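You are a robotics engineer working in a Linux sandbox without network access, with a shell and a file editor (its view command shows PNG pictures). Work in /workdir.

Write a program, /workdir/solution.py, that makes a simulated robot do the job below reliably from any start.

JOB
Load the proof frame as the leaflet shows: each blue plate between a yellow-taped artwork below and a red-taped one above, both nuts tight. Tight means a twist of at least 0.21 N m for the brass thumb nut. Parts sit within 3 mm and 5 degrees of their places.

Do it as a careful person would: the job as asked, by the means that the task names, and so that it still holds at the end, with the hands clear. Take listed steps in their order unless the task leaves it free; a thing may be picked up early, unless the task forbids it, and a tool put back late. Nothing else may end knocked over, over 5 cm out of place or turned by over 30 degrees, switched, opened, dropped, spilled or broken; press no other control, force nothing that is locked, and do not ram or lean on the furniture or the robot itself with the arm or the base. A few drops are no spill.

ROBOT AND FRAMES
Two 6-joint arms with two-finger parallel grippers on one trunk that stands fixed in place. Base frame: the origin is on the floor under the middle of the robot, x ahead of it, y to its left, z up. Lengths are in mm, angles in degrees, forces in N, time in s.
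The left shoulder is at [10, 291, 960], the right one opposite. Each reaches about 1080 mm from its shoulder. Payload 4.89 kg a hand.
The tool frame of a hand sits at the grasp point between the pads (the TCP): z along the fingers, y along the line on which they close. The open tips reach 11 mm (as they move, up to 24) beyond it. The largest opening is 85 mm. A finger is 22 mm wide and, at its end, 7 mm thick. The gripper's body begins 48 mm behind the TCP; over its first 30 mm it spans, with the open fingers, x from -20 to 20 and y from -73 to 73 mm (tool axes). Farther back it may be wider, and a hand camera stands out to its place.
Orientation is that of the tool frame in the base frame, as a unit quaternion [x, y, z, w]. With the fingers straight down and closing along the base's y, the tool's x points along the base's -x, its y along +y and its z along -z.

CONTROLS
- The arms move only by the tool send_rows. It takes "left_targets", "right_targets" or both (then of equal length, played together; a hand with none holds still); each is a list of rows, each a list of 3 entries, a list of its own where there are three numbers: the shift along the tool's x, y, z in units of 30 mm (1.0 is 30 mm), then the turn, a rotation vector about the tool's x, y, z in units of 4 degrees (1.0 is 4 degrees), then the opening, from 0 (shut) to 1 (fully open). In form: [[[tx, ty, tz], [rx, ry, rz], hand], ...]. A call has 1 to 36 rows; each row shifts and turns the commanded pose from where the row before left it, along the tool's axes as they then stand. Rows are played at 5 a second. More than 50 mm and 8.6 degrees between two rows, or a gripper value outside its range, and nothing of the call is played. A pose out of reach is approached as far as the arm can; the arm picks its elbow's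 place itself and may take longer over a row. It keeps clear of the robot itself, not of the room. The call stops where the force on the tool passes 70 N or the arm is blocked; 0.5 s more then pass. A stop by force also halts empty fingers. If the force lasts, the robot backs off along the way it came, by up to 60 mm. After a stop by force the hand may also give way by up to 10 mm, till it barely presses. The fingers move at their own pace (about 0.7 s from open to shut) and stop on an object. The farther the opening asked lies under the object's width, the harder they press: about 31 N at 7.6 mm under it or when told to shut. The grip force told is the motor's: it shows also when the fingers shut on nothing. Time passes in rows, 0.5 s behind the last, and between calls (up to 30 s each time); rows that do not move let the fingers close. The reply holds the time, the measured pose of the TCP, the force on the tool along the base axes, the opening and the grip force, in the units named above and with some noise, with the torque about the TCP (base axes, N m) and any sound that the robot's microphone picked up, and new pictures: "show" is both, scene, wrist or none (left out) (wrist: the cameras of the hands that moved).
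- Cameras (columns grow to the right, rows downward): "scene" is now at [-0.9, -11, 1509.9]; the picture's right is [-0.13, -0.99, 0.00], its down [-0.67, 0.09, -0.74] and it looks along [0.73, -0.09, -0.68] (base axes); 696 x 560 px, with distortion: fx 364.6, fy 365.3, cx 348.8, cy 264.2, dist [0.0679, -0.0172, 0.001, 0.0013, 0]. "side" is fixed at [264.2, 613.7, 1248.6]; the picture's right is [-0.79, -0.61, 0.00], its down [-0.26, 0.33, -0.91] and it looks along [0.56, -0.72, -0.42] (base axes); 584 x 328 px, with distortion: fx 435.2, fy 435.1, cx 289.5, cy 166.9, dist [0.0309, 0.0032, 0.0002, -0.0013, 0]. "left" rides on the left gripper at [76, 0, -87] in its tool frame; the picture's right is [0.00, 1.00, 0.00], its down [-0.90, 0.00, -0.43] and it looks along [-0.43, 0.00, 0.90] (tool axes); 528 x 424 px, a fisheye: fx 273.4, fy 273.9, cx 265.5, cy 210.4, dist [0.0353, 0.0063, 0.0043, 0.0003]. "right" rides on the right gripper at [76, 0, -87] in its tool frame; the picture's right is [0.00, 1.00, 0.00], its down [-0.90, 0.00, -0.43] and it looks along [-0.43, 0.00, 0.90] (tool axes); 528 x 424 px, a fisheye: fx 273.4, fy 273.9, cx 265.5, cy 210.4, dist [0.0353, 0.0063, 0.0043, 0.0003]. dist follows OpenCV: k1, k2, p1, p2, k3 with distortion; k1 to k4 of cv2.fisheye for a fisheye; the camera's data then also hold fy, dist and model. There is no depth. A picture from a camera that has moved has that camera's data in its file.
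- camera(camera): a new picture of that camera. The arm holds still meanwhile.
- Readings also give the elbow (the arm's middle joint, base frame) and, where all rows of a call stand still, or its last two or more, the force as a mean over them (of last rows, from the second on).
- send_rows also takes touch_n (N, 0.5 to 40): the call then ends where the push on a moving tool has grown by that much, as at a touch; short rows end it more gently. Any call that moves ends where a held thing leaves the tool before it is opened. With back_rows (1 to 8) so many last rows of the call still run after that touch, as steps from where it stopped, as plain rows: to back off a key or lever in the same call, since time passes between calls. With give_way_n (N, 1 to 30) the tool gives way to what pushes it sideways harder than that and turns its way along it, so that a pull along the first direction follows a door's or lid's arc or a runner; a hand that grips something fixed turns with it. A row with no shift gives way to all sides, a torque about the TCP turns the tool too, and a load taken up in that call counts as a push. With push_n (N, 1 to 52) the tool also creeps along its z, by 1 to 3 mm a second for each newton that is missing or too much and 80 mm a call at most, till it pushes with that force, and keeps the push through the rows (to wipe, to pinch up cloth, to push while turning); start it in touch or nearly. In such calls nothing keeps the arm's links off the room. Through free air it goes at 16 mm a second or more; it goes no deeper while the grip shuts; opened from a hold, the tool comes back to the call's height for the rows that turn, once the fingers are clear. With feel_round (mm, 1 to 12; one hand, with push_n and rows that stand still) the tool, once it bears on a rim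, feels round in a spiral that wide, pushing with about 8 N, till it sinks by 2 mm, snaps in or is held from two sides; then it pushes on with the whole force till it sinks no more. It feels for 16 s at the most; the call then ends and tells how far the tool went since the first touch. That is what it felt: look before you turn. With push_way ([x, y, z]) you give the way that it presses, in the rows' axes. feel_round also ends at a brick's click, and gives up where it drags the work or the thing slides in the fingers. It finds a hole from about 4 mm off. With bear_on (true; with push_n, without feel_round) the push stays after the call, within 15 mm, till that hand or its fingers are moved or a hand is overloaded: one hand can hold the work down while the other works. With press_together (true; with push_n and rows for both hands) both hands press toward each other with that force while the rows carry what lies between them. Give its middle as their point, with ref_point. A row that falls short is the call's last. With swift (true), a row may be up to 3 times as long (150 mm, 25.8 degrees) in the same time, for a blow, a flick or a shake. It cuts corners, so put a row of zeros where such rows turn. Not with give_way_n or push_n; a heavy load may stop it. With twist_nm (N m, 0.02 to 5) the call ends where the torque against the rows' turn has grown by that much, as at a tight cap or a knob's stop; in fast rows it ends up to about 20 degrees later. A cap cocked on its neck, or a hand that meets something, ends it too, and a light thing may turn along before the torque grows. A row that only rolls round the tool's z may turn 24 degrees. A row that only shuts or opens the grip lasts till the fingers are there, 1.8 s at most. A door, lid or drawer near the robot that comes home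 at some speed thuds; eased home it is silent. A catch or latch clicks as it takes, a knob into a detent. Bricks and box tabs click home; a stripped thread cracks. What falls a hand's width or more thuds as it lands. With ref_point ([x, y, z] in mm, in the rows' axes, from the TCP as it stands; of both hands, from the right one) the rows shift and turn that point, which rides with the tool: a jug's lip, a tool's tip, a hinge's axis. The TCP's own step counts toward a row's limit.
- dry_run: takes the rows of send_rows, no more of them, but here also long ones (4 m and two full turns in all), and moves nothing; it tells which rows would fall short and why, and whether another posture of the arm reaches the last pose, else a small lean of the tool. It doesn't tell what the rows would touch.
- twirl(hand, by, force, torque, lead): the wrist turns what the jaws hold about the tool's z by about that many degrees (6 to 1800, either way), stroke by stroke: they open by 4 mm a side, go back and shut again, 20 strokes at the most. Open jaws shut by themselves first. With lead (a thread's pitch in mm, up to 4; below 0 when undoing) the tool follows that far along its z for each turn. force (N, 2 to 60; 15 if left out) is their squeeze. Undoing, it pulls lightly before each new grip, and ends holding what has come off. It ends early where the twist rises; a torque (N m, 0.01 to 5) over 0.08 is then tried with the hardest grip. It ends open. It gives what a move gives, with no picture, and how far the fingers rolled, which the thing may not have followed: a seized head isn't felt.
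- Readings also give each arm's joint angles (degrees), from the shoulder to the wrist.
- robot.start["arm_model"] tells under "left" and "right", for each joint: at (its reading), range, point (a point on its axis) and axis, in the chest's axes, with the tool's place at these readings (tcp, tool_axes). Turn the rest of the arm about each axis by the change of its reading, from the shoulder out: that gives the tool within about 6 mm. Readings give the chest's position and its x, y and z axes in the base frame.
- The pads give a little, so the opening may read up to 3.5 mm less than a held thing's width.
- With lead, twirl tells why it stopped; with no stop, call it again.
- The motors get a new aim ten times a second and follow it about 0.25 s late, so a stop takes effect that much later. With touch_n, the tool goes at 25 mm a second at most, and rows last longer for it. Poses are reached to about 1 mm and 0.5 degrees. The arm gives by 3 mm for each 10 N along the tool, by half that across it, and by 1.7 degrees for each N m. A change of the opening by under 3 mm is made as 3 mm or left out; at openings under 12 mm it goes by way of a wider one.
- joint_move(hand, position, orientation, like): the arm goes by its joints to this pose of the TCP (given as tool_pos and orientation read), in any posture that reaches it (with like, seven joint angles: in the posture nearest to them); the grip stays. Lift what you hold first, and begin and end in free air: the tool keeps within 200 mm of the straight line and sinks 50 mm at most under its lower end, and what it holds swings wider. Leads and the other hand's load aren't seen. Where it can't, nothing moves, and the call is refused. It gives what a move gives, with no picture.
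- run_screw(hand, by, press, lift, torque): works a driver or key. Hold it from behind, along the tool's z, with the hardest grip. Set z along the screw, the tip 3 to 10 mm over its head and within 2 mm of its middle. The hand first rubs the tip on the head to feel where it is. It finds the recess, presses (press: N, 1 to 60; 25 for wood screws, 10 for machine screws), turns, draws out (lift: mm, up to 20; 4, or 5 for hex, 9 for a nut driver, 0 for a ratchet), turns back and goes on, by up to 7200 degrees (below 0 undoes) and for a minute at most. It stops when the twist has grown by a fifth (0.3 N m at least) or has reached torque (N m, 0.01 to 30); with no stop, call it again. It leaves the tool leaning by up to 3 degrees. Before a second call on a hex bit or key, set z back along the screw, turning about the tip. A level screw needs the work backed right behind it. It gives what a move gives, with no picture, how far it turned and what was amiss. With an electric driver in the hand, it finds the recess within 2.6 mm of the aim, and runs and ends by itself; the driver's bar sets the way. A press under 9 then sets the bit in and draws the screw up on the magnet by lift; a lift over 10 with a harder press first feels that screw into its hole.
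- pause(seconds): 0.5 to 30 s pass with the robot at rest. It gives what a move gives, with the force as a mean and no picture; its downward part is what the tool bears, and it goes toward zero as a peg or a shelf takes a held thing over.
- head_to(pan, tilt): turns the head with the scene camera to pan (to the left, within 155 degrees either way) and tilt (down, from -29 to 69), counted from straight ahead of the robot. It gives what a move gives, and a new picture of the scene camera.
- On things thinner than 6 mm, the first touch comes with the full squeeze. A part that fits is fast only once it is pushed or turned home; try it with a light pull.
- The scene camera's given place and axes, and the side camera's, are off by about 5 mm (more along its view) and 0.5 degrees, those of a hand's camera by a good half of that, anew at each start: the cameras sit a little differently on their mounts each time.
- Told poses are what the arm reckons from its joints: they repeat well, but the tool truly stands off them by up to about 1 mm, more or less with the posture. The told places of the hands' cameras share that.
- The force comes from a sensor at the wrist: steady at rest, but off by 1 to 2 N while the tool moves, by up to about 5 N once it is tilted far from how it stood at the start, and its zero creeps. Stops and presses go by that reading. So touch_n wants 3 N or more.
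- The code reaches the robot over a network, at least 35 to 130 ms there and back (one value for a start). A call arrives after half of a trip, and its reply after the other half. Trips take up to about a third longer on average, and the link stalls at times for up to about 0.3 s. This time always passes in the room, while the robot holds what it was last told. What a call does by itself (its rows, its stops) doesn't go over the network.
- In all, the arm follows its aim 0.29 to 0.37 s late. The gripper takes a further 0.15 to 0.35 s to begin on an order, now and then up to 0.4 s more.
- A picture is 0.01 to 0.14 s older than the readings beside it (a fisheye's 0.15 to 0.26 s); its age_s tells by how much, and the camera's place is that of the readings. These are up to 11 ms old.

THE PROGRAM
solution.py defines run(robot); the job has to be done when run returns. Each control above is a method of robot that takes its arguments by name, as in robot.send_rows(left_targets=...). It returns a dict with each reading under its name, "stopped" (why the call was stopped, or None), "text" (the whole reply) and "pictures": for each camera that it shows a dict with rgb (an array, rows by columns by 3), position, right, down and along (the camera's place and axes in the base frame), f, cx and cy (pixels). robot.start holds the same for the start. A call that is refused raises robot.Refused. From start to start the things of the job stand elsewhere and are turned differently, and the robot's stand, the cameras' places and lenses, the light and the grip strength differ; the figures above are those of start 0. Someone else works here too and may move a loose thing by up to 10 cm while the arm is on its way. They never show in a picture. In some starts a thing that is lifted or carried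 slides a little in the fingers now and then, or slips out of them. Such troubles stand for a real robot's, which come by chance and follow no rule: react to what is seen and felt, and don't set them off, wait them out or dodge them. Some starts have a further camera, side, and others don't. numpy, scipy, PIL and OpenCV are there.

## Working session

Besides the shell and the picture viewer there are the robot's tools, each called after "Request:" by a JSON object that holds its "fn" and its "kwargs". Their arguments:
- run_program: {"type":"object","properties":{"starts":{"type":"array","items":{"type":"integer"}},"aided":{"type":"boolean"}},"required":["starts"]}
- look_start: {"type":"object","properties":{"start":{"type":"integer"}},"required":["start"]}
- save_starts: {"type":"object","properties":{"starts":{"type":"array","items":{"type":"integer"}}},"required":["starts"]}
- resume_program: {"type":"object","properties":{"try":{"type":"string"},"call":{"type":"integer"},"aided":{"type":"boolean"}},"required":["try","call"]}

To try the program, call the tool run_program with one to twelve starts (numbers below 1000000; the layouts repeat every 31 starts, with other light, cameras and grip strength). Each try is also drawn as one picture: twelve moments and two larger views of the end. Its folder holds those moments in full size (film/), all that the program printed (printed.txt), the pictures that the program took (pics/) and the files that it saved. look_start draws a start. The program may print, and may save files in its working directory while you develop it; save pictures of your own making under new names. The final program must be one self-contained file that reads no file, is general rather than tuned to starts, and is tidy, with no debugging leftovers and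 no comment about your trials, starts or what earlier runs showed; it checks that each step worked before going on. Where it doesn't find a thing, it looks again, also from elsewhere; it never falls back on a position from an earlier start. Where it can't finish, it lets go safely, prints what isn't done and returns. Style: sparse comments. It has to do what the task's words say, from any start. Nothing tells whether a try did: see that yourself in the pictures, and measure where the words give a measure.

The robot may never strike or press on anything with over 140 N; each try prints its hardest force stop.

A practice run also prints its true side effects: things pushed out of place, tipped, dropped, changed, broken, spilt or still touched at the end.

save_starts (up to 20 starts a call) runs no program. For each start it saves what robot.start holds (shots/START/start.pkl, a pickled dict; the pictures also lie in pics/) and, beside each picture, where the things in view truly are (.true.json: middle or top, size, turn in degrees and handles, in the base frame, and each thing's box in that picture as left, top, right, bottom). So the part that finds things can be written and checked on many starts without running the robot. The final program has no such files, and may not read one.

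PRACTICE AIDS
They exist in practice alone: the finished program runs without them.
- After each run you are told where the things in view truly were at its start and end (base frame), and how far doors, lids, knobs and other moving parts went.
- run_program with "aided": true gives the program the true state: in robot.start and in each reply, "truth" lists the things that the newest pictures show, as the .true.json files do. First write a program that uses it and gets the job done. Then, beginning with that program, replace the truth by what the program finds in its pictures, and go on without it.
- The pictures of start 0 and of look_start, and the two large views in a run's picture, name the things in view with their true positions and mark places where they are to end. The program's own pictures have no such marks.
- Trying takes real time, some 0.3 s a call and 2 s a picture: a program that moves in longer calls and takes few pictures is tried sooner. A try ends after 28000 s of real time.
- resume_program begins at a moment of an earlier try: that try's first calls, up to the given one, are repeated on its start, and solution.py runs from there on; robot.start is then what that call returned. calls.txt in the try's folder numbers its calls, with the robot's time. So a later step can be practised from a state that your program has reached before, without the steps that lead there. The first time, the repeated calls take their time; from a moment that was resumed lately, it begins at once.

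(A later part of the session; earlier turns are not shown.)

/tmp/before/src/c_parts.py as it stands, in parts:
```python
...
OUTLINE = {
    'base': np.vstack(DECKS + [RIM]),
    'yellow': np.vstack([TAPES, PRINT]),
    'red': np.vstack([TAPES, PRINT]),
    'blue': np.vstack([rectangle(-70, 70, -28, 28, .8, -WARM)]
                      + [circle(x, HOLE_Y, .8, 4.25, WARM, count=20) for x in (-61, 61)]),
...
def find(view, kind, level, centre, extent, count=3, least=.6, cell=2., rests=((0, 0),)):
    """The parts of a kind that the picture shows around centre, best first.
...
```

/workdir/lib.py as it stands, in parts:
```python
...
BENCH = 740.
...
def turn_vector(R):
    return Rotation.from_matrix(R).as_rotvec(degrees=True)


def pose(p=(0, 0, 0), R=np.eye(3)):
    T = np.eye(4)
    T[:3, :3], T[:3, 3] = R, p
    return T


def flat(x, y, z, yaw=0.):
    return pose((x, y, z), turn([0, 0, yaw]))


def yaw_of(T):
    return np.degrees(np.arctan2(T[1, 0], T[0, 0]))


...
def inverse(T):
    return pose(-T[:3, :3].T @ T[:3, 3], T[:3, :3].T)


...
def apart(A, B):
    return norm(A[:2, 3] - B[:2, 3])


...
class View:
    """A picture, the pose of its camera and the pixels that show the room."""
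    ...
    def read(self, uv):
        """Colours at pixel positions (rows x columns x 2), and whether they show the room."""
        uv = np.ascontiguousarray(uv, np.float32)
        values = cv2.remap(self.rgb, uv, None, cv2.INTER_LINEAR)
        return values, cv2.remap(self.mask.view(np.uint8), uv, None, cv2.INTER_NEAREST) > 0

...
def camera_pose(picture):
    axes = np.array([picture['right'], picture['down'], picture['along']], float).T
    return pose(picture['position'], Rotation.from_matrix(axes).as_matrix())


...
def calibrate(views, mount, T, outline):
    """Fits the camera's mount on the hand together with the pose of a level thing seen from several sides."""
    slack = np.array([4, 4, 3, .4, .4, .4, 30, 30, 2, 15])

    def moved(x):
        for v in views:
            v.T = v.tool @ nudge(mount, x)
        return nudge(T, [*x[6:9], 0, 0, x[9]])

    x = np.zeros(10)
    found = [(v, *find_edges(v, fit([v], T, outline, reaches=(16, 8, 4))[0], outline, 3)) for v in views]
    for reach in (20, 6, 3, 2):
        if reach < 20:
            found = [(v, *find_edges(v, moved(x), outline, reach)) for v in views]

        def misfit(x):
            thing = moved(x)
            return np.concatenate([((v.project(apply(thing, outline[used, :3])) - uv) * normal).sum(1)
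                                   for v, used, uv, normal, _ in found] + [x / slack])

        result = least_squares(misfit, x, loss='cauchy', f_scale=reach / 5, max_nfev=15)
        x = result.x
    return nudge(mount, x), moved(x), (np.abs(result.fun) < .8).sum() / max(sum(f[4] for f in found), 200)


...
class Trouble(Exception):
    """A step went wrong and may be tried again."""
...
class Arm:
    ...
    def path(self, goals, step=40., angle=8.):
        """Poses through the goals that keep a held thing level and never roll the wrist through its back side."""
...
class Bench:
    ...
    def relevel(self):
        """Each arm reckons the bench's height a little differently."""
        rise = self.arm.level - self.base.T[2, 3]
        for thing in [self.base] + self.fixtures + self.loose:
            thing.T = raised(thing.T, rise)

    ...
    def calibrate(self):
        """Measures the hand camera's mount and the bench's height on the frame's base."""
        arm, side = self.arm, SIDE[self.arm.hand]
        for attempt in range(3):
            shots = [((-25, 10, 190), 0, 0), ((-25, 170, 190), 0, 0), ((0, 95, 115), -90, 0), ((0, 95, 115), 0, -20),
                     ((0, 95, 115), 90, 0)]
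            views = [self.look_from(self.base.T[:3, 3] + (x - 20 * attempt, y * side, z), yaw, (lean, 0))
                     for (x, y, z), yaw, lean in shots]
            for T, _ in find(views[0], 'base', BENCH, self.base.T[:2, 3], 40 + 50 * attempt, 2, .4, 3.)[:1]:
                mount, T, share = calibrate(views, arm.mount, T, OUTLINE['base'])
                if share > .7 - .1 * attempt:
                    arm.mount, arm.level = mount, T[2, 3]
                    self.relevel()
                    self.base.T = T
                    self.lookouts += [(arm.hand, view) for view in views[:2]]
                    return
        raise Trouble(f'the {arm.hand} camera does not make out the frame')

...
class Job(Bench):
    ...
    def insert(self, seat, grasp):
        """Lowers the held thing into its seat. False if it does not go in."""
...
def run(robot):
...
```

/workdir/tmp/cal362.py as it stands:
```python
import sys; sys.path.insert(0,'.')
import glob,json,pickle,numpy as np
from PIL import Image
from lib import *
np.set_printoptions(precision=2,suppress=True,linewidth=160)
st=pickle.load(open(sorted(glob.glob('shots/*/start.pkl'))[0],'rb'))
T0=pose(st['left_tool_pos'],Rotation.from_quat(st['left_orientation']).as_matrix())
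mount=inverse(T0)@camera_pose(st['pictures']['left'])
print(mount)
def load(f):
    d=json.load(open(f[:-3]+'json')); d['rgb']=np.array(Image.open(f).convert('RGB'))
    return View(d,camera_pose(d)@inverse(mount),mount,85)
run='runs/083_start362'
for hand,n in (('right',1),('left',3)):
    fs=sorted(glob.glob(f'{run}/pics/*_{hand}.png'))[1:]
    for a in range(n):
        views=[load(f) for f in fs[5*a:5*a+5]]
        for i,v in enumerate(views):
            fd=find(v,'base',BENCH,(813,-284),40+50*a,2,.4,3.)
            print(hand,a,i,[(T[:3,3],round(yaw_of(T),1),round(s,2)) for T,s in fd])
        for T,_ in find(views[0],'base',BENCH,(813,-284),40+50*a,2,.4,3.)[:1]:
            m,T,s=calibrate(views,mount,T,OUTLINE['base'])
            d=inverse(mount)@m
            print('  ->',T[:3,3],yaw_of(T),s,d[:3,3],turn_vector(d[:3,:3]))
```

```bash
cd /workdir && cat >> tmp/cal362.py <<'E'
print('-----')
import time
for hand,n in (('right',1),('left',3)):
    fs=sorted(glob.glob(f'{run}/pics/*_{hand}.png'))[1:]
    for a in range(n):
        views=[load(f) for f in fs[5*a:5*a+5]]
        for T,s0 in [(flat(813.17,-283.35,740.6,-83),0)]+find(views[0],'base',BENCH,(813,-284),40+50*a,2,.1,3.):
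            views=[load(f) for f in fs[5*a:5*a+5]]
            t=time.time()
            m,T2,s=calibrate(views,mount,T,OUTLINE['base'])
            d=inverse(mount)@m
            print(hand,a,T[:3,3],round(yaw_of(T)),round(s0,2),'  ->',T2[:3,3],round(yaw_of(T2),1),round(s,2),d[:3,3],turn_vector(d[:3,:3]),round(time.time()-t,2))
E
python -u tmp/cal362.py | sed -n '/-----/,$p'; sed -n 1,180p src/c_parts.py
```

```text
-----
right 0 [ 813.17 -283.35  740.6 ] -83 0   -> [ 813.17 -283.35  740.62] -83.0 0.97 [ 0.46  2.81 -3.31] [-0.62  0.29  0.1 ] 0.59
right 0 [ 807.96 -284.56  740.  ] -83 0.59   -> [ 813.17 -283.35  740.61] -83.0 0.97 [ 0.46  2.79 -3.31] [-0.62  0.29  0.1 ] 0.59
right 0 [ 810.83 -307.71  740.  ] -83 0.47   -> [ 813.17 -283.35  740.61] -83.0 0.97 [ 0.46  2.79 -3.3 ] [-0.62  0.29  0.1 ] 0.67
left 0 [ 813.17 -283.35  740.6 ] -83 0   -> [ 813.04 -283.4   739.34] -83.0 0.98 [ 0.77 -1.39  9.45] [0.19 0.1  0.14] 0.6
left 0 [ 812.46 -283.84  740.  ] -83 0.36   -> [ 813.04 -283.4   739.34] -83.0 0.98 [ 0.77 -1.39  9.45] [0.19 0.1  0.14] 0.62
left 0 [ 815.75 -308.81  740.  ] 97 0.21   -> [ 814.59 -295.86  739.12] 97.0 0.55 [ 0.9  -1.57  9.68] [0.17 0.06 0.13] 0.73
left 1 [ 813.17 -283.35  740.6 ] -83 0   -> [ 812.81 -283.5   739.89] -83.0 0.98 [ 0.76 -1.23  9.09] [0.16 0.04 0.14] 0.6
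left 1 [ 812.64 -283.26  740.  ] -83 0.35   -> [ 812.81 -283.5   739.89] -83.0 0.98 [ 0.76 -1.23  9.1 ] [0.16 0.04 0.14] 0.62
left 2 [ 813.17 -283.35  740.6 ] -83 0   -> [ 812.76 -283.44  740.49] -83.1 0.98 [ 0.94 -0.85  8.73] [0.16 0.   0.2 ] 0.6
left 2 [ 812.86 -283.    740.  ] -83 0.36   -> [ 812.76 -283.44  740.48] -83.1 0.98 [ 0.94 -0.86  8.74] [0.16 0.   0.2 ] 0.58

# ---------------------------------------------------------------- the parts

# A part's frame lies under its middle: x along its length, y toward its register holes.
PEDESTALS = (-95., 95.)
PIN_HOLES = (-156., -34., 34., 156.)
STUDS = (-182., 182.)
SOCKETS = (-67.5, -22.5, 22.5, 67.5)
HOLE_Y, FLOOR, DECK, STUD_TOP, RAIL_TOP = 16., 12.5, 29., 61., 14.
LAYERS = ('yellow', 'blue', 'red')
ARTWORKS = ('yellow', 'red')
SIZE = {'yellow': (140, 56, 3), 'blue': (140, 56, 1), 'red': (140, 56, 3), 'lid': (394, 56, 8),
        'pin': (8, 8, 34), 'meter': (31.5, 31.5, 21), 'nut': (28.5, 28.5, 15)}
ROUND = ('pin', 'meter', 'nut')
NAME = {'yellow': 'yellow-taped artwork', 'blue': 'blue plate', 'red': 'red-taped artwork', 'lid': 'lid',
        'pin': 'register pin', 'meter': 'light meter', 'nut': 'thumb nut', 'holder': 'holder of the pins'}

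WARM = np.array([.55, 0, -.55])
GLASS = np.array([-.3, .5, .25])
DECKS = [np.vstack([rectangle(x - 70.1, x + 70.1, -24.1, 24.1, DECK, BRIGHT, 16)]
                   + [circle(x + side, HOLE_Y, DECK, 3.9, DARK, -18) for side in (-61, 61)]) for x in PEDESTALS]
RIM = np.vstack([rectangle(-204.9, 204.9, -47.9, 47.9, 11.9, DARK, 12, 5),
                 rectangle(-203.9, 203.9, -47.4, 47.4, 1.9, DARK, -10, 5),
                 rectangle(-55.2, 55.2, -46.1, -31.8, 13.3, BRIGHT, step=2)])
TAPES = np.vstack([rectangle(x - 9.1, x + 9.1, -28.3, 9.1, 2.7, WARM) for x in (-61.1, 61.1)])
PRINT = np.vstack([circle(x, 0, 3, r, tone, span=(-135, 145))
                   for x in (-25.5, 25.5) for r, tone in ((21.9, DARK), (16.2, BRIGHT))])
OUTLINE = {
    'base': np.vstack(DECKS + [RIM]),
    'yellow': np.vstack([TAPES, PRINT]),
    'red': np.vstack([TAPES, PRINT]),
    'blue': np.vstack([rectangle(-70, 70, -28, 28, .8, -WARM)]
                      + [circle(x, HOLE_Y, .8, 4.25, WARM, count=20) for x in (-61, 61)]),
    'lid': np.vstack([rectangle(-196.8, 196.8, -28.1, 28.1, z, DARK, wall, 4) for z, wall in ((8, 8), (.3, -8))]
                     + [rectangle(-166.7, 166.7, -25, 25, z, GLASS, wall, 6) for z, wall in ((8, -8), (.3, 8))]
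                     + [circle(x, 0, 8, 4.5, DARK, count=12) for x in STUDS]),
    'nut': np.vstack([circle(0, 0, 15, 14.05, WARM, 10, 36), circle(0, 0, 5.2, 14.05, WARM, -10, 36),
                      circle(0, 0, 15, 4.1, DARK, count=12)]),
    'meter': np.vstack([circle(0, 0, 20.2, 15.75, WARM, 20, 36), circle(0, 0, 1, 15.75, WARM, -20, 36),
                        circle(0, 0, 21.2, 10.8, -WARM), circle(0, 0, 21.2, 5.1, BRIGHT, count=16)]),
    'holder': np.vstack([rectangle(-79.8, 79.8, -12.45, 12.45, 12.1, BRIGHT, 12)]
                        + [circle(x, 0, 12.1, 4.6, DARK, -22) for x in SOCKETS]),
    'rack': np.vstack([rectangle(-140, 140, y - 5.1, y + 5.1, z, DARK, wall, 4)
                       for y in (-40, 40) for z, wall in ((RAIL_TOP, 14), (.3, -14))]
                      + [line((x, -y, z), (x, y, z), DARK, wall, 2)
                         for x, y in ((132, -30), (138, 30)) for z, wall in ((6, 6), (.3, -6))]),
}

# Solid shapes, as boxes (x0, x1, y0, y1, z0, z1).
SOLID = {kind: [(-l / 2, l / 2, -w / 2, w / 2, 0, h)] for kind, (l, w, h) in SIZE.items()}
SOLID['base'] = ([(-205, 205, -48, 48, 0, 13), (-20, 20, -20, 20, 0, 21)]
                 + [(x - 70, x + 70, -24, 24, 0, DECK) for x in PEDESTALS]
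                 + [(x - 12, x + 12, -19, 19, 0, 36.5) for x in STUDS]
                 + [(x - 4, x + 4, -4, 4, 0, STUD_TOP) for x in STUDS])
SOLID['rack'] = [(-140, 140, y - 5, y + 5, 0, RAIL_TOP) for y in (-40, 40)] + [(131, 139, -35, 35, 0, 6)]
SOLID['stand'] = [(x - 5, x + 5, -42, 42, 0, RAIL_TOP) for x in (-130, 130)] + [(-125, 125, -5, 5, 0, 6)]
SOLID['holder'] = [(-80, 80, -12.5, 12.5, 0, 12)]
SOLID['leaflet'] = [(-215, 215, 0, 330, -40, 0)]
# The leaflets of this job and of the next one along the bench, from the lid's stand.
LEAFLETS = [pose((x, 48, 0), turn([54, 0, 0])) for x in (0, -700)]


class Thing:
    def __init__(self, kind, T):
        self.kind, self.T = kind, T

    def blocks(self):
        return [apply(self.T, list(itertools.product(box[:2], box[2:4], box[4:]))) for box in SOLID[self.kind]]


def rolled(kind, roll):
    """The pose of a flat part that is turned about its length and rests at height 0."""
    _, width, height = SIZE[kind]
    R = turn([roll, 0, 0])
    return pose((0, 0, abs(R[2, 1]) * width / 2 + max(-R[2, 2], 0) * height), R)


def face_up(kind, T):
    return T @ rolled(kind, 180) if T[2, 2] < 0 else T


def hide(view, things, margin=2):
    return view.without([block for thing in things for block in thing.blocks()], margin)


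# ---------------------------------------------------------------- finding parts

def search(view, outline, level, centre, extent, count=4, yaws=(0, 360), cell=2.):
    """The level poses around centre at which the outline matches best."""
    size = norm(outline[:, :2]).max()
    points = outline[::max(1, len(outline) // 150)]
    pad = int(size / cell) + 2
    nx, ny = (int(e / cell) for e in np.broadcast_to(extent, 2))
    X, Y = np.meshgrid(centre[0] + cell * np.arange(-nx - pad, nx + pad + 1),
                       centre[1] + cell * np.arange(-ny - pad, ny + pad + 1))

    @functools.cache
    def plane(height):
        colour, seen = view.read(view.project(np.stack([X, Y, 0 * X + level + height], -1)))
        return colour, cv2.erode(seen.view(np.uint8), np.ones((3, 3))).astype(np.float32)

    @functools.cache
    def edges(height, tone, direction):
        colour, seen = plane(height)
        smooth = cv2.GaussianBlur(colour @ np.float32(tone), (0, 0), .8)
        gx, gy = (cv2.Sobel(smooth, -1, *d) / -8 for d in ((1, 0), (0, 1)))
        a = np.float32(direction * np.pi / 8)
        match = (np.maximum(gx * np.cos(a) + gy * np.sin(a), 0) / (np.hypot(gx, gy) + .03)) ** 2 * seen
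        return cv2.blur(cv2.dilate(match, np.ones((3, 3))), (2, 2)) + match - .4 * seen

    best = np.full((2 * ny + 1, 2 * nx + 1), -1e3, np.float32)
    best_yaw = best.copy()
    for yaw in np.arange(*yaws, np.degrees(2 * cell / size)):
        R = turn([0, 0, yaw])
        score = np.zeros_like(best)
        for point, (i, j, _) in zip(points, (points[:, :3] @ R.T / cell).round().astype(int) + pad):
            direction = round((math.degrees(math.atan2(point[4], point[3])) + yaw) / 22.5) % 16
            response = edges(6 * round(point[2] / 6), tuple(point[6:9]), direction)
            score += response[j:j + 2 * ny + 1, i:i + 2 * nx + 1]
        best_yaw[score > best] = yaw
        best = np.maximum(best, score)
    found = []
    for _ in range(count):
        j, i = np.unravel_index(best.argmax(), best.shape)
        if best[j, i] < -.1 * len(points):
            break
        found.append(flat(centre[0] + cell * (i - nx), centre[1] + cell * (j - ny), level, best_yaw[j, i]))
        cv2.circle(best, (int(i), int(j)), int(min(size, 25) / cell), -1e3, -1)
    return found


def outline_of(kind, T):
    """An artwork's print does not show from behind."""
    return TAPES if kind in ARTWORKS and T[2, 2] < 0 else OUTLINE[kind]


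def colour_at(view, T, spots):
    """The median colour of those spots that are in view, or None."""
    colours, seen = view.colours(apply(T, spots))
    return np.median(colours[seen], axis=0) if seen.any() else None


def colour_fits(view, kind, T):
    """Tells yellow tape from red, brass from orange, and the lid with its dark ends from rails."""
    if kind == 'lid':
        glass, *ends = (colour_at(view, T, [(x, y, 8) for x in xs for y in (-15, 0, 15)])
                        for xs in (range(-150, 151, 20), (-192, -172), (172, 192)))
        return glass is not None and all(end is None or end[1] < .8 * glass[1] for end in ends)
    if kind in ARTWORKS:
        colour = colour_at(view, T, [(x, y, 2.7) for x in (-67, -55, 55, 67) for y in (-24, -10, 5)])
    elif kind in ('nut', 'meter'):
        colour = colour_at(view, T, circle(0, 0, SIZE[kind][2], 13 if kind == 'meter' else 9, DARK)[:, :3])
    else:
        return True
    r, g, b = (0, 0, 0) if colour is None else colour
    return r - b > .08 and (g - b > .55 * (r - b)) == (kind in ('yellow', 'nut'))


def shows_back(view, kind, T):
    """Whether an artwork shows no print, and has its clear margin on this side of the tapes."""
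    margin, middle, beyond = (view.colours(apply(T, [(x, y, 3) for x in range(-45, 46, 10)]))[0]
                              for y in (19, -10, -38))
    printed = any(fit([view], T @ twin @ rolled(kind, 180), PRINT)[1] > .5
                  for twin in (flat(0, 0, 0, 180), pose((0, -19, 0))))
    return not printed and norm(margin - middle).sum() < norm(beyond - middle).sum()


def share_in_view(view, kind, T):
    return view.colours(apply(T, OUTLINE[kind][:, :3]))[1].mean()


def refit(views, kind, T, reaches=(8, 4, 2)):
    """The pose of a part that is near T, and how well it fits (0 to 1)."""
    outline = outline_of(kind, T)
    free = (0, 1) if kind in ROUND else (0, 1, 5) if kind in ('base', 'holder') else range(6)
    T, share = fit(views, T, outline, free, reaches, least=.7 if outline is TAPES else .35)
    return T, share * (colour_fits(views[-1], kind, T) and (outline is not TAPES or shows_back(views[-1], kind, T)))


def find(view, kind, level, centre, extent, count=3, least=.6, cell=2., rests=((0, 0),)):
```

```bash
cd /workdir && python - <<'E'
import re
p='src/b_view.py'; s=open(p).read()
s=s.replace('''    slack = np.array([4, 4, 3, .4, .4, .4, 30, 30, 2, 15])

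    def moved(x):
        for v in views:
''','''    views, slack = [copy.copy(v) for v in views], np.array([4, 4, 3, .4, .4, .4, 30, 30, 2, 15])

    def moved(x):
        for v in views:
''')
open(p,'w').write(s)
p='src/f_bench.py'; s=open(p).read()
old=s[s.index("            for T, _ in find(views[0], 'base', BENCH, self.base.T[:2, 3], 40 + 50 * attempt, 2, .4, 3.)[:1]:"):s.index("        raise Trouble(f'the {arm.hand} camera does not make out the frame')")]
new='''            finds = find(views[0], 'base', BENCH, self.base.T[:2, 3], 40 + 50 * attempt, 2, .1, 3.)
            fits = [calibrate(views, arm.mount, T @ flat(0, 0, 0, yaw), OUTLINE['base'])
                    for T in [self.base.T] + [T for T, _ in finds[:2]] for yaw in (0, 180)]
            mount, T, share = max(fits, key=lambda f: f[2])
            if share > .8 - .1 * attempt:
                arm.mount, arm.level = mount, T[2, 3]
                self.relevel()
                self.base.T = T
                for view in views[:2]:
                    view.T = view.tool @ mount
                    self.lookouts.append((arm.hand, view))
                return
'''
s=s.replace(old,new)
open(p,'w').write(s)
E
python build.py lib.py; nproc; cat > tmp/calall.py <<'E'
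import sys; sys.path.insert(0,'.')
import os; os.environ['OMP_NUM_THREADS']='1'; os.environ['OPENBLAS_NUM_THREADS']='1'
import glob,json,pickle,numpy as np
from PIL import Image
from lib import *
from multiprocessing import Pool
cv2.setNumThreads(1)
np.set_printoptions(precision=1,suppress=True,linewidth=200)
st=pickle.load(open(sorted(glob.glob('shots/*/start.pkl'))[0],'rb'))
T0=pose(st['left_tool_pos'],Rotation.from_quat(st['left_orientation']).as_matrix())
mount=inverse(T0)@camera_pose(st['pictures']['left'])
def load(f):
    d=json.load(open(f[:-3]+'json')); d['rgb']=np.array(Image.open(f).convert('RGB'))
    return View(d,camera_pose(d)@inverse(mount),mount,85) if 'scene' not in f else View(d)
num=lambda f:int(f.split('/')[-1].split('_')[0])
def one(run):
  try:
    sc=sorted(glob.glob(f'{run}/pics/*_scene.png'),key=num)[1:]
    if not sc or num(sc[0])>8: return None
    f=find(load(sc[0]),'base',BENCH,(820,-100),(250,500),3,.1,3.)
    out=f'{run[5:]} scene '+' '.join(f'{s:.2f}' for _,s in f[:2]); B=f[0][0]
    for hand in ('right','left'):
        views=[load(f) for f in sorted(glob.glob(f'{run}/pics/*_{hand}.png'),key=num)[1:6]]
        finds=find(views[0],'base',BENCH,B[:2,3],40,2,.1,3.)
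        fits=[calibrate(views,mount,T@flat(0,0,0,y),OUTLINE['base']) for T in [B]+[T for T,_ in finds[:2]] for y in (0,180)]
        m,B,s=max(fits,key=lambda f:f[2])
        wrong=max([f[2] for f in fits if apart(f[1],B)>3 or f[1][:3,0]@B[:3,0]<0],default=0)
        out+=f' | {hand} {finds[0][1]:.2f} -> {s:.2f} (wrong {wrong:.2f}) {(inverse(mount)@m)[:3,3]} lvl {B[2,3]:.1f}'
    return out
  except Exception as e: return f'{run} {e!r}'
if __name__=='__main__':
    runs=[r for p in sys.argv[1:] for r in sorted(glob.glob(f'runs/{p}_*'))]
    with Pool(os.cpu_count()) as P:
        for o in P.imap(one,runs):
            if o: print(o,flush=True)
E
time python -u tmp/calall.py 083 079 082
```

```text
2
083_start341 scene 0.88 | right 0.95 -> 0.98 (wrong 0.70) [0.8 1.4 2.8] lvl 740.0 | left 0.97 -> 0.99 (wrong 0.70) [2.2 1.2 1.5] lvl 740.1
083_start344 scene 0.95 | right 0.91 -> 0.97 (wrong 0.69) [-0.4  0.1  2.8] lvl 740.3 | left 0.96 -> 0.99 (wrong 0.69) [-0.6 -0.  -1. ] lvl 739.8
083_start346 scene 0.85 | right 0.53 -> 0.97 (wrong 0.69) [-0.7 -1.8 -5.9] lvl 739.2 | left 0.97 -> 0.99 (wrong 0.69) [ 1.4  1.9 -0.4] lvl 741.1
083_start348 scene 0.95 0.49 | right 0.63 -> 0.98 (wrong 0.68) [-0.6 -1.4  3.8] lvl 740.8 | left 0.60 -> 0.98 (wrong 0.69) [-0.4 -1.8 -6.2] lvl 740.0
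083_start350 scene 0.88 0.48 | right 0.56 -> 0.99 (wrong 0.78) [-2.7 -1.9  4.3] lvl 740.5 | left 0.59 -> 0.97 (wrong 0.68) [ 0.6 -1.8  3.1] lvl 740.4
083_start353 scene 0.82 0.41 | right 0.51 -> 0.97 (wrong 0.67) [ 2.8  1.2 -7.5] lvl 741.2 | left 0.88 -> 0.99 (wrong 0.68) [ 1.9  1.6 -1.9] lvl 739.1
083_start355 scene 0.83 | right 0.77 -> 0.97 (wrong 0.67) [-0.2 -0.8 -3.1] lvl 739.8 | left 0.73 -> 0.99 (wrong 0.69) [-0.6  1.9 -1.9] lvl 739.6
083_start357 scene 0.88 0.41 | right 0.65 -> 0.97 (wrong 0.70) [-1.5 -0.2 -4.7] lvl 740.5 | left 0.86 -> 0.98 (wrong 0.74) [ 1.  -2.1  2. ] lvl 739.6
083_start360 scene 0.85 | right 0.98 -> 0.99 (wrong 0.72) [0.2 0.1 0.8] lvl 739.6 | left 0.97 -> 0.98 (wrong 0.74) [0.4 2.  1.4] lvl 741.1
083_start362 scene 0.88 | right 0.59 -> 0.97 (wrong 0.68) [ 0.5  2.8 -3.3] lvl 740.6 | left 0.37 -> 0.98 (wrong 0.68) [ 0.8 -1.4  9.5] lvl 739.3
083_start366 scene 0.84 | right 0.96 -> 0.98 (wrong 0.69) [ 0.5 -3.4 -2.3] lvl 739.8 | left 0.81 -> 0.99 (wrong 0.68) [ 1.7 -2.  -3.3] lvl 738.3
083_start370 scene 0.72 | right 0.84 -> 0.91 (wrong 0.66) [-0.2  1.2  0.5] lvl 739.1 | left 0.60 -> 0.92 (wrong 0.71) [ 0.7 -0.7  6.1] lvl 739.1
079_start251 scene 0.81 | right 0.91 -> 0.97 (wrong 0.67) [1.1 2.2 2.8] lvl 740.5 | left 0.90 -> 0.99 (wrong 0.70) [-1.7  2.2  0.4] lvl 740.0
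079_start252 scene 0.93 0.46 | right 0.90 -> 0.98 (wrong 0.70) [ 1.2  1.1 -0.3] lvl 739.6 | left 0.92 -> 0.99 (wrong 0.69) [-1.9 -1.7  0.1] lvl 740.1
079_start256 scene 0.85 | right 0.91 -> 0.97 (wrong 0.71) [0.1 0.1 1.4] lvl 740.6 | left 0.47 -> 0.99 (wrong 0.69) [ 0.9 -4.5  5.8] lvl 739.1
079_start259 scene 0.86 | right 0.97 -> 0.97 (wrong 0.66) [-1.9 -1.1  0.3] lvl 739.9 | left 0.96 -> 0.99 (wrong 0.68) [-0.5  0.2  1.2] lvl 740.5
079_start263 scene 0.69 | right 0.90 -> 0.92 (wrong 0.66) [ 0.  -1.2 -0.3] lvl 739.7 | left 0.84 -> 0.91 (wrong 0.67) [ 1.4 -1.1  3.5] lvl 738.1
079_start265 scene 0.90 | right 0.60 -> 0.97 (wrong 0.71) [-0.   0.8 -3.5] lvl 740.2 | left 0.92 -> 0.99 (wrong 0.69) [ 1.4 -0.1  3.6] lvl 738.7
079_start268 scene 0.87 | right 0.88 -> 0.97 (wrong 0.70) [-2.7  0.8  3.3] lvl 739.6 | left 0.60 -> 0.98 (wrong 0.68) [ 1.  -0.7  5.6] lvl 739.8
079_start270 scene 0.90 | right 0.94 -> 0.99 (wrong 0.72) [ 3.4 -1.2  1.1] lvl 740.3 | left 0.97 -> 0.99 (wrong 0.69) [1.9 0.5 0.8] lvl 739.9
079_start271 scene 0.88 0.54 | right 0.84 -> 0.97 (wrong 0.67) [ 3.1 -2.3 -2.1] lvl 739.7 | left 0.69 -> 0.97 (wrong 0.67) [-1.9 -1.6  3.2] lvl 740.1
079_start275 scene 0.89 | right 0.92 -> 0.98 (wrong 0.71) [-3.6 -0.5 -1.9] lvl 740.5 | left 0.67 -> 0.98 (wrong 0.69) [-2.5  0.4  6.7] lvl 739.5
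079_start276 scene 0.77 | right 0.87 -> 0.97 (wrong 0.69) [ 1.  -1.2  1.9] lvl 740.1 | left 0.96 -> 0.99 (wrong 0.76) [-0.5  1.6  0.1] lvl 741.4
079_start278 scene 0.86 | right 0.93 -> 0.98 (wrong 0.70) [-1.8  2.3 -0.6] lvl 740.7 | left 0.60 -> 0.98 (wrong 0.68) [ 3.9  0.2 -2.9] lvl 738.4
082_start310 scene 0.85 | right 0.92 -> 0.98 (wrong 0.70) [ 1.5 -0.8 -2.8] lvl 740.4 | left 0.58 -> 0.97 (wrong 0.69) [ 0.7  2.  -2.9] lvl 739.4
082_start311 scene 0.82 | right 0.82 -> 0.90 (wrong 0.63) [ 0.5 -3.1 -0.5] lvl 740.6 | left 0.87 -> 0.90 (wrong 0.64) [-1.8 -2.4 -0.7] lvl 739.4
082_start312 scene 0.95 0.56 | right 0.57 -> 0.98 (wrong 0.70) [2.2 1.7 6.3] lvl 740.9 | left 0.53 -> 0.98 (wrong 0.68) [ 3.1 -1.7 -7. ] lvl 739.3
082_start313 scene 0.75 | right 0.80 -> 0.98 (wrong 0.69) [ 0.9  1.8 -1.2] lvl 738.8 | left 0.54 -> 0.97 (wrong 0.68) [ 0.4  1.  -4.3] lvl 739.8
082_start315 scene 0.88 | right 0.79 -> 0.99 (wrong 0.70) [ 2.1 -0.1 -4. ] lvl 740.9 | left 0.97 -> 0.98 (wrong 0.68) [ 1.4 -0.7  1.4] lvl 739.0
082_start316 scene 0.87 0.43 | right 0.63 -> 0.97 (wrong 0.67) [ 0.  -1.7 -6.5] lvl 740.0 | left 0.63 -> 0.98 (wrong 0.68) [ 1.8  3.  -4.9] lvl 741.3
082_start317 scene 0.86 | right 0.97 -> 0.99 (wrong 0.70) [-2.7  0.1  0.5] lvl 739.8 | left 0.62 -> 0.97 (wrong 0.67) [-1.6 -1.6 -5.1] lvl 738.7
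082_start319 scene 0.84 | right 0.62 -> 0.99 (wrong 0.68) [-1.6 -1.7  2.7] lvl 741.7 | left 0.50 -> 0.97 (wrong 0.67) [ 0.4 -0.2 -7.5] lvl 739.9
082_start320 scene 0.86 | right 0.95 -> 0.99 (wrong 0.70) [-0.1 -0.  -1.4] lvl 739.9 | left 0.35 -> 0.99 (wrong 0.69) [ 2.6 -3.7  7.2] lvl 739.7
082_start322 scene 0.88 0.44 | right 0.52 -> 0.99 (wrong 0.70) [2.9 0.  5.4] lvl 739.9 | left 0.91 -> 0.99 (wrong 0.69) [ 1.  -3.1  1.1] lvl 739.8
082_start323 scene 0.94 0.52 | right 0.91 -> 0.98 (wrong 0.70) [-0.1  0.3  2.9] lvl 739.8 | left 0.79 -> 0.99 (wrong 0.69) [-0.2  0.9 -1.2] lvl 739.8
082_start324 scene 0.85 | right 0.97 -> 0.98 (wrong 0.71) [0.7 1.  1.4] lvl 740.1 | left 0.70 -> 0.98 (wrong 0.69) [-1.8 -0.  -6.2] lvl 740.8
real	2m17.993s
user	4m28.220s
sys	0m1.440s
```

```bash
cd /workdir && wc -l src/*.py && sed -n 1,420p src/g_job.py
```

```text
    84 src/a_geom.py
   212 src/b_view.py
   220 src/c_parts.py
   170 src/c_round.py
   162 src/d_arm.py
   343 src/e_plan.py
   368 src/f_bench.py
   651 src/g_job.py
  2210 total


# ---------------------------------------------------------------- the job

# The parts' seats on the base, in the order of the leaflet.
SEATS = {'meter': [flat(0, 0, FLOOR)],
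         'pin': [flat(x, HOLE_Y, DECK - 16) for x in PIN_HOLES],
         'yellow': [flat(x, 0, DECK) for x in PEDESTALS],
         'blue': [flat(x, 0, DECK + 3) for x in PEDESTALS],
         'red': [flat(x, 0, DECK + 4) for x in PEDESTALS],
         'lid': [flat(0, 0, DECK + 7)],
         'nut': [flat(x, 0, STUD_TOP - 8.5) for x in STUDS]}
# How high above its seat a part may be let go, being well into its holes.
ENGAGED = {'meter': 4, 'pin': 8, 'yellow': 9, 'blue': 9, 'red': 8.5, 'lid': 6, 'nut': 4}
NUT_HOME = DECK + 15.5
PROOF_TWIST, LAST_TWIST = .24, .35
PATIENCE = 30


class Job(Bench):

    def failures(self, tools):
        """How often the hand has failed at about these poses."""
        return sum((norm(tools[:, :3, 3] - T[:3, 3]) < 10) & ((tools[:, :3, :3] * T[:3, :3]).sum((1, 2)) > 2.96)
                   for T in self.failed)

    def fail(self, tool, reason):
        self.failed.append(tool)
        raise Trouble(reason)

    def best_grasp(self, thing, goals, exact, hands=HANDS, holding=False):
        """The cheapest way to take a thing and set it down at one of the goals, or None."""
        kind, here = thing.kind, self.relief(thing)
        there = self.relief(thing, *LAYERS) if exact and kind in LAYERS else here
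        goals, extra = np.array([T for T, _ in goals]), np.array([cost for _, cost in goals])
        if holding:
            tools, holds, openings, base_costs = [self.arm.T], self.arm.hold[None], [None], np.zeros(1)
        else:
            tools, holds, openings, base_costs = grasps(thing, self.arm.level, self.front, self.margin)
            base_costs = base_costs + 40 * self.failures(tools)
        if not len(holds):
            return None
        last_holds = holds if exact or kind in ROUND else tipped(kind, holds, goals[0])
        usable = (last_holds[:, :3, 2] @ goals[:, 2, :3].T).min(1) < -np.cos(np.radians(MOST_LEAN))
        if exact and kind not in ROUND:
            usable &= np.abs(holds[:, 2, 1]) < .1
        best = Grasp(np.inf, *[None] * 5)
        for hand in hands:
            costs = np.where(usable, base_costs, np.inf)
            if not holding:
                costs += strain(hand, tools, self.wall) + 6 * (hand != self.arm.hand)
            for i in np.argsort(costs):
                width = grip_width(kind, holds[i])
                if costs[i] + extra.min() >= best.cost:
                    break
                cost = costs[i] + (0 if holding else here.crowding(tools[i], openings[i], width))
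                if cost >= best.cost:
                    continue
                ends = goals @ last_holds[i]
                totals = cost + extra + strain(hand, ends, self.wall - 6 * holding, 4 - 4 * holding)
                if not exact:
                    totals[(ends[:, 2] @ extremes(round(width)).T).min(1) < self.arm.level - .6 - 2 * holding] = np.inf
                for j in np.argsort(totals):
                    if totals[j] >= best.cost:
                        break
                    total = totals[j] + min(there.crowding(raised(ends[j], excess), width + 10, width) + 15 * excess
                                            for excess in {0, 2 * holding})
                    if total < best.cost:
                        best = Grasp(total, hand, tools[i], holds[i], openings[i], goals[j])
        return best if best.hand else None

    def to_seat(self, thing, seat, **options):
        if thing.kind not in LAYERS and tilt_of(thing.T) > 1:
            return None
        yaws = range(0, 360, 15) if thing.kind in ROUND else (0,)
        return self.best_grasp(thing, [(self.base.T @ seat @ flat(0, 0, 0, yaw), 0) for yaw in yaws], True, **options)

    def resting_places(self, thing, tilt):
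        """Free poses for a thing with its axis at this tilt: on the bench for round parts, raised for flat ones."""
        kind, level = thing.kind, self.arm.level
        racks = [rack.T for rack in self.fixtures if rack.kind == 'rack']
        if kind in LAYERS:
            spots = [T @ flat(x, 0, RAIL_TOP, yaw) @ rolled(kind, tilt)
                     for T in racks for x in range(-105, 106, 15) for yaw in (-90, 90)]
        elif kind == 'lid':
            spots = [stand.T @ flat(0, y, RAIL_TOP, yaw) for stand in self.fixtures if stand.kind == 'stand'
                     for y in (0, -14) for yaw in (0, 180)]
            spots += [T @ flat(x, 0, RAIL_TOP, yaw) for T in racks if T[1, 3] > self.base.T[1, 3]
                      for x in (-110, -90, -65) for yaw in (-90, 90)]
            spots += [self.holder.T @ flat(x, 0, RAIL_TOP, yaw) for x in (-55, 0, 55) for yaw in (0, 180)]
        else:
            height = SIZE[kind][1 if tilt == 90 else 2] / 2
            axes = [turn([0, 0, yaw])[:, 0] for yaw in (90, 135, -135, -90)] if tilt == 90 else [UP * (1 - tilt / 90)]
            spots = [round_pose(kind, (self.base.T[0, 3] + x, self.base.T[1, 3] + y, level + height), axis)
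                     for x in (-145, -115, -85) for y in range(-180, 241, 30) for axis in axes]
        relief = self.relief(thing)
        return [T for T in spots if relief.bears(Thing(kind, T))
                and (self.wanted in (None, thing) or gap_between(Thing(kind, T), self.wanted) > 30)]

    def to_rest(self, thing, seat, rising=False, **options):
        """A way to a free spot from which the thing gets on with a fresh grip.

        If it can, a tumbled round part rises by a quarter turn and a sheet on its face turns over."""
        step = 90 if thing.kind in ROUND else 180
        tilt = step * round(tilt_of(thing.T) / step)
        # Which end of a pin is its point shows only once it lies flat.
        sure = thing.kind != 'pin' or abs(tilt_of(thing.T) - tilt) < 1
        for new_tilt in sorted({max(tilt - step * sure, 0), *[tilt] * (not rising)}):
            spots = self.resting_places(thing, new_tilt)
            yaws = (0,) if thing.kind not in ROUND else (0, 180) if new_tilt == 90 else range(0, 360, 45)
            for _ in range(8):
                goals = [(T @ flat(0, 0, 0, yaw), .05 * (apart(T, self.base.T @ seat) + apart(T, thing.T)))
                         for T in spots for yaw in yaws]
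                grasp = goals and self.best_grasp(thing, goals, False, **options)
                if not grasp:
                    break
                was, thing.T = thing.T, grasp.goal
                onward = self.to_rest(thing, seat, rising=True) if new_tilt else self.to_seat(thing, seat)
                thing.T = was
                if onward:
                    return grasp
                axis = 2 if thing.kind in ROUND else 0
                spots = [T for T in spots if apart(T, grasp.goal) > 40 or T[:3, axis] @ grasp.goal[:3, axis] < .9]
        return None

    def cost_to_take(self, thing, relief):
        """What it costs to take a sheet that lies on the bench."""
        tools, _, openings, costs = grasps(thing, self.arm.level, self.front)
        if len(costs) and relief.leaves_free(thing):
            costs = costs + np.minimum(*(strain(hand, tools, self.wall + 4, 6) for hand in HANDS))
            for i in np.argsort(costs)[:np.isfinite(costs).sum()]:
                crowding = relief.crowding(tools[i], openings[i], SIZE[thing.kind][1])
                if np.isfinite(crowding):
                    return costs[i] + 2 * crowding
        return np.inf

    def to_push(self, point, way, relief, height):
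        """A push at a point on a sheet, or at one of its edge that is at this height above the bench, or None."""
        presses = point[2, 3] > 0
        # It takes two fingertips, set apart, to turn a sheet by pressing on it.
        opening = 34 if presses and abs(yaw_of(inverse(way[0]) @ way[-1])) > 1 else 0
        points = np.array([way[0] @ point @ pose((0 if presses else -7, 0, 0))] + [T @ point for T in way])
        lifts = (height - 3, height - .5, 0) if height > 5 and not presses else (0,)
        for lift, hand in itertools.product(lifts, self.hands()):
            options = points @ pushers(lift)[:, None]
            usable = np.isfinite(strain(hand, options, self.wall)).all(1) & (self.failures(options[:, 0]) == 0)
            for tools in options[usable]:
                if all(np.isfinite(relief.crowding(tool, opening, opening)) for tool in tools[::2]):
                    return Push(hand, tools, opening, way[-1], lift, presses)
        return None

    def to_slide(self, thing):
        """The first of the pushes that bring a sheet to where it can be taken, or None.

        The thin plate has to overhang the bench's edge for that."""
        level, relief = self.arm.level, self.relief(thing)
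        obstacles = np.vstack([P[::7] for other in self.things() if other is not thing and other.T[2, 3] < level + 3
                               for P in top_points(other)])
        obstacles = np.unique((obstacles[:, :2] / 2).round(), axis=0) * 2
        obstacles = np.c_[obstacles, np.full(len(obstacles), level)]
        low = max(self.front + 22, self.holder.T[0, 3] - 60), self.wall - 150
        high = self.holder.T[0, 3] + 360, self.wall + 690
        order, visited = itertools.count(), set()
        lying = face_up(thing.kind, thing.T)
        queue = [(0, 0, 0, None, None, [flat(*lying[:2, 3], level, yaw_of(lying))])]
        best, least = None, np.inf
        while queue and queue[0][0] < least and len(visited) < 600:
            _, _, cost, first, point, way = heapq.heappop(queue)
            T = way[-1]
            cell = *(T[:2, 3] // 8), yaw_of(T) % 180 // 8
            if point is not None:
                height = 0 if first else (lying @ point)[2, 3] - level
                push = cell not in visited and self.to_push(point, way, relief, height)
                if not push:
                    continue
                first = first or push
                total = cost + self.cost_to_take(Thing(thing.kind, T), relief)
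                if total < least:
                    best, least = first, total
            visited.add(cell)
            moves = list(slides(T, obstacles))
            if not first and tilt_of(lying) < 25:
                spots = apply(inverse(T) @ lying, [(*spot, SIZE[thing.kind][2]) for spot in DRAG_SPOTS])
                spots[:, 2] = np.maximum(spots[:, 2], SIZE[thing.kind][2])
                spins = DRAG_SPINS if tilt_of(lying) < 3 else (0,)
                moves += drags(T, spots[spots[:, 2] < spots[0, 2] + 2], spins, obstacles)
            for point, way in moves:
                T, presses = way[-1], point[2, 3] > 0
                onward = cost + 30 + 1.5 * len(way) + presses * (60 if thing.kind == 'blue' else -15)
                tips_off = presses and (T @ point)[0, 3] < low[0]
                if (T[:2, 3] > low).all() and (T[:2, 3] < high).all() and not tips_off:
                    left = 1.5 * (T[0, 3] - low[0]) + 60 * abs(T[1, 0]) if thing.kind == 'blue' else 45
                    heapq.heappush(queue, (onward + left, next(order), onward, first, point, way))
        return best

    def to_rails(self, thing):
        """The drag that draws a flat part away from the far end of its rails, or None.

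        The finger presses on the near edge, which levels a part that has tipped over that end."""
        T = flat(*thing.T[:2, 3], self.arm.level + RAIL_TOP, yaw_of(thing.T))
        if thing.kind in ROUND or abs(T[0, 0]) > .25 or not -6 < (face_up(thing.kind, thing.T) - T)[2, 3] < 3:
            return None
        for rails in self.fixtures:
            x, y = (T - rails.T)[:2, 3]
            if -40 < x - RAIL_END.get(rails.kind, np.inf) < 18 and abs(y) < 30:
                spot = apply(T, (-y / T[1, 0], 0, SIZE[thing.kind][2])) - (24, 0, 0)
                way = [shifted(T, (-length, 0, 0)) for length in range(0, 29, 4)]
                return self.to_push(inverse(T) @ flat(*spot, 180), way, self.relief(thing), 0)
        return None

    def plan(self, thing, seat):
        """A grasp for the thing, a push if it has to be slid first, or None."""
        if any(covers(other, thing) for other in self.loose):
            return None
        draw = self.to_rails(thing)
        if draw and abs(thing.T[0, 2]) > .15:
            return draw
        slidable = thing.kind in LAYERS and underside(thing) < self.arm.level + 4
        grasp = thing.kind == self.stage and self.to_seat(thing, seat)
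        # A sheet that lies on the bench is hard to pinch, so an easier grasp is worth a detour.
        if not grasp or slidable and tilt_of(thing.T) < 3:
            detour = self.to_rest(thing, seat)
            if detour and not (grasp and grasp.cost + 50 < detour.cost):
                return detour
        if grasp:
            return grasp
        if slidable and thing.kind == 'blue' and np.isinf(self.front):
            self.find_front()
            return self.plan(thing, seat)
        return self.to_slide(thing) if slidable else draw

    def in_the_way(self, thing, seat):
        """The loose part that has to go before the thing can be taken."""
        near = [other for other in self.loose if other is not thing and gap_between(other, thing) < 40]
        for other in sorted(near, key=lambda other: (not covers(other, thing), gap_between(other, thing))):
            self.loose.remove(other)
            helps = covers(other, thing) or self.plan(thing, seat)
            self.loose.append(other)
            if helps:
                return other
        self.stuck, self.margin = self.margin == 0, 0
        raise Trouble(f'there is no safe way to take the {NAME[thing.kind]}')

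    def inspect(self, thing, plan):
        """Measures a thing from close by, with the hand that is to take it."""
        self.use(plan.hand if plan else self.nearest_hand(thing.T[:3, 3]))
        kind = thing.kind
        if self.in_holder(thing):
            self.check_holder(self.close_view(thing, plan))
            return
        tumbled = kind == 'pin' or kind in ROUND and tilt_of(thing.T) > 1
        if not (not tumbled and self.look_square(thing, plan) or kind in ROUND and self.look_round(thing)):
            self.loose.remove(thing)
            raise Trouble(f'the {NAME[kind]} is not where it was')
        for twin in self.known(kind):
            if twin is not thing and norm(middle_of(twin) - middle_of(thing)) < .4 * SIZE[kind][1]:
                self.loose.remove(twin)

    def close_view(self, thing, plan):
        if not isinstance(plan, Grasp):
            return self.look_from(thing.T[:3, 3] + (-20, 0, 130), most_lean=30)
        self.travel(raised(plan.tool, 65), plan.opening)
        return self.arm.look()

    def look_square(self, thing, plan):
        """Measures a flat part, or a round one that stands. False if it is not there."""
        kind, level = thing.kind, self.arm.level
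        if kind == 'lid':
            views = [self.look_from(apply(thing.T, (x, 0, 0)) + (-25, 0, 115), most_lean=30) for x in (-110, 110)]
            if not self.check_base(views):
                self.find_base()
        else:
            views = [self.close_view(thing, plan)]
        T, share = refit(views, kind, thing.T)
        if max(abs(thing.T[2, 1]), abs(T[2, 1])) > .15 or kind not in ROUND and share < .7:
            length = SIZE[kind][0]
            views += [self.look_from(thing.T[:3, 3] + (0, side * length / 4, 110), -90 * side) for side in (1, -1)]
            T, share = refit(views, kind, thing.T)
        if share < (.8 if kind in ROUND else .7):
            rests = [(thing.T[2, 3] - level, 0)] + fallen(kind)
            starts = [T for view in views[-2:]
                      for T, _ in find(view, kind, level, thing.T[:2, 3], 30, 2, .5, rests=rests)]
            T, share = max([(T, share)] + [refit(views, kind, T) for T in starts], key=lambda f: f[1])
        if share < (.8 if kind in ROUND else .45 if kind == 'lid' else .6):
            return False
        if kind == 'lid':
            on_rails = tilt_of(T) < 2 and abs(T[2, 3] - level - RAIL_TOP) < 3
            T = facing_its_holes(views, self.on_rails(views, T) if on_rails else T)
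        thing.T = T
        return True

    def descend(self, T):
        if self.arm.feel(T, 5, 4):
            self.fail(T, 'something is in the way of the fingers')

    def touch_bench(self, T):
        """Sets the fingertips down on the bench, which they should meet at the tool pose T."""
        self.descend(raised(T, 4))
        if not self.arm.feel(raised(T, -8), 3, 1):
            self.fail(T, 'the bench is not felt where it should be')

    def push(self, thing, push):
        arm = self.use(push.hand)
        self.failed.append(push.tools[0])
        self.travel(raised(push.tools[0], CLEAR_LIFT), push.opening)
        if push.lift:
            self.descend(push.tools[0])
        else:
            self.touch_bench(push.tools[0])
        glide = (arm.T - push.tools[0])[2, 3] - .5
        way = [raised(T, glide) for T in push.tools]
        options = {'push_n': 5, 'push_way': list(-arm.aim[2, :3])} if push.presses else {'touch_n': 12}
        arm.play(arm.path(way[:1] * 2 + way + way[-1:], 7.5, 5.), **options)
        thing.T = push.goal @ rolled(thing.kind, 180 * (thing.T[2, 2] < 0))
        self.follow(raised(arm.aim, CLEAR_LIFT))

    def pinch_off_bench(self, thing, grasp):
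        """Closes the jaws with the lower fingertip gliding on the bench."""
        arm, width = self.arm, grip_width(thing.kind, grasp.hold)

        def at(T, opening):
            opening = max(opening, width)
            T = nudge(T, [0, 0, tip_length(width) - tip_length(opening), 0, 0, 0])
            return raised(T, abs(T[2, 1]) * (opening - width) / 2)

        start = at(grasp.tool, grasp.opening)
        self.touch_bench(start)
        end = shifted(grasp.tool, (arm.aim - start)[:3, 3] + .5 * UP)
        openings = np.repeat(np.arange(grasp.opening, max(width - 7, 0), -3.2), 3)
        arm.play([at(end, opening) for opening in openings], openings)
        if thing.kind in LAYERS and arm.opening < width - 3:
            self.fail(grasp.tool, f'the grip missed the {NAME[thing.kind]}')

    def stand_up(self, thing, grasp):
        """Closes the jaws toward the low edge of a leaning part."""
        foot = thing.T[:3, 1] * (1, 1, 0) * -np.sign(thing.T[2, 1]) * SIZE[thing.kind][1] / 2
        shares = np.repeat(np.linspace(0, 1, 8), 3)
        self.arm.play([shifted(self.arm.aim, s * foot) for s in shares], grasp.opening + shares * (16 - grasp.opening))

    def approach(self, thing, seat):
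        """Looks at a thing, and slides it if need be, till there is a grasp for it. None if there is no way."""
        looked_with = None
        for _ in range(25):
            plan = self.plan(thing, seat)
            if looked_with and not plan:
                break
            if plan and plan.hand == looked_with:
                if isinstance(plan, Grasp):
                    return plan
                self.push(thing, plan)
            self.inspect(thing, plan)
            looked_with = self.arm.hand
        return None

    def take(self, thing, grasp):
        """Grips a thing and lifts it."""
        arm, width = self.use(grasp.hand), grip_width(thing.kind, grasp.hold)
        self.travel(raised(grasp.tool, CLEAR_LIFT), grasp.opening)
        self.loose.remove(thing)
        self.margin, unloaded = MARGIN, arm.force
        lowest = apply(grasp.tool, gripper_points(round(width)))[:, 2].min()
        if lowest < arm.level + 1.5 and grasp.tool[0, 3] > self.front:
            self.pinch_off_bench(thing, grasp)
        else:
            self.descend(grasp.tool)
        if by_faces(thing.kind, grasp.hold):
            self.stand_up(thing, grasp)
        arm.grip(0, 5)
        if not arm.grips(width):
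            self.fail(grasp.tool, f'the grip missed the {NAME[thing.kind]}')
        # The jaws centre the thing; along them it stays where it was.
        slip = (inverse(grasp.tool) @ arm.T)[:3, 3] * [1, 0, 1]
        arm.held, arm.hold = thing, grasp.hold @ pose(slip)
        self.taken_at = arm.aim
        lifted = arm.play([raised(arm.aim, 15)] * 3, touch_n=12)
        if arm.keeps_hold() and not (lifted and (unloaded - arm.force)[2] < (6 if thing.kind == 'lid' else 4)):
            arm.feel(self.taken_at)
            arm.held = None
            self.fail(grasp.tool, f'what the fingers grip is too heavy for a {NAME[thing.kind]}')
        self.follow(raised(arm.aim, 15), rest=2)
        self.check_hold()

    def check_hold(self):
        """Measures how the held thing lies in the fingers. Returns the picture."""
        arm, kind = self.arm, self.arm.held.kind
        if not arm.keeps_hold():
            raise Trouble(f'the {NAME[kind]} slipped out')
        view = arm.look()
        if kind in LAYERS and arm.holds_flat():
            T, share = max((refit([view], kind, arm.carried(), reaches) for reaches in ((8, 4, 2), (30, 16, 8, 4, 2))),
                           key=lambda f: f[1])
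            if share > .55:
                arm.hold = inverse(T) @ arm.T
        return view

    def release(self):
        arm = self.arm
        thing, thing.T = arm.held, arm.carried()
        arm.grip(arm.opening + 10, 5)
        arm.held = None
        self.loose.append(thing)
        self.follow(raised(arm.aim, 65), rest=2)

    def put_back(self):
        self.failed.append(self.taken_at)
        self.travel(raised(self.taken_at, CLEAR_LIFT))
        self.arm.feel(self.taken_at, 4, 2)
        self.release()

    def set_aside(self, seat):
        arm = self.arm
        grasp = self.to_rest(arm.held, seat, hands=[arm.hand], holding=True)
        if not grasp:
            self.put_back()
            return
        thing = arm.held
        tool = grasp.goal @ (arm.hold if thing.kind in ROUND else tipped(thing.kind, arm.hold[None], grasp.goal)[0])
        self.travel(raised(tool, CLEAR_LIFT))
        arm.feel(raised(tool, -20 if arm.hold[2, 2] > .3 and thing.kind in LAYERS else -10), 4, 2)
        if by_faces(thing.kind, arm.hold):
```

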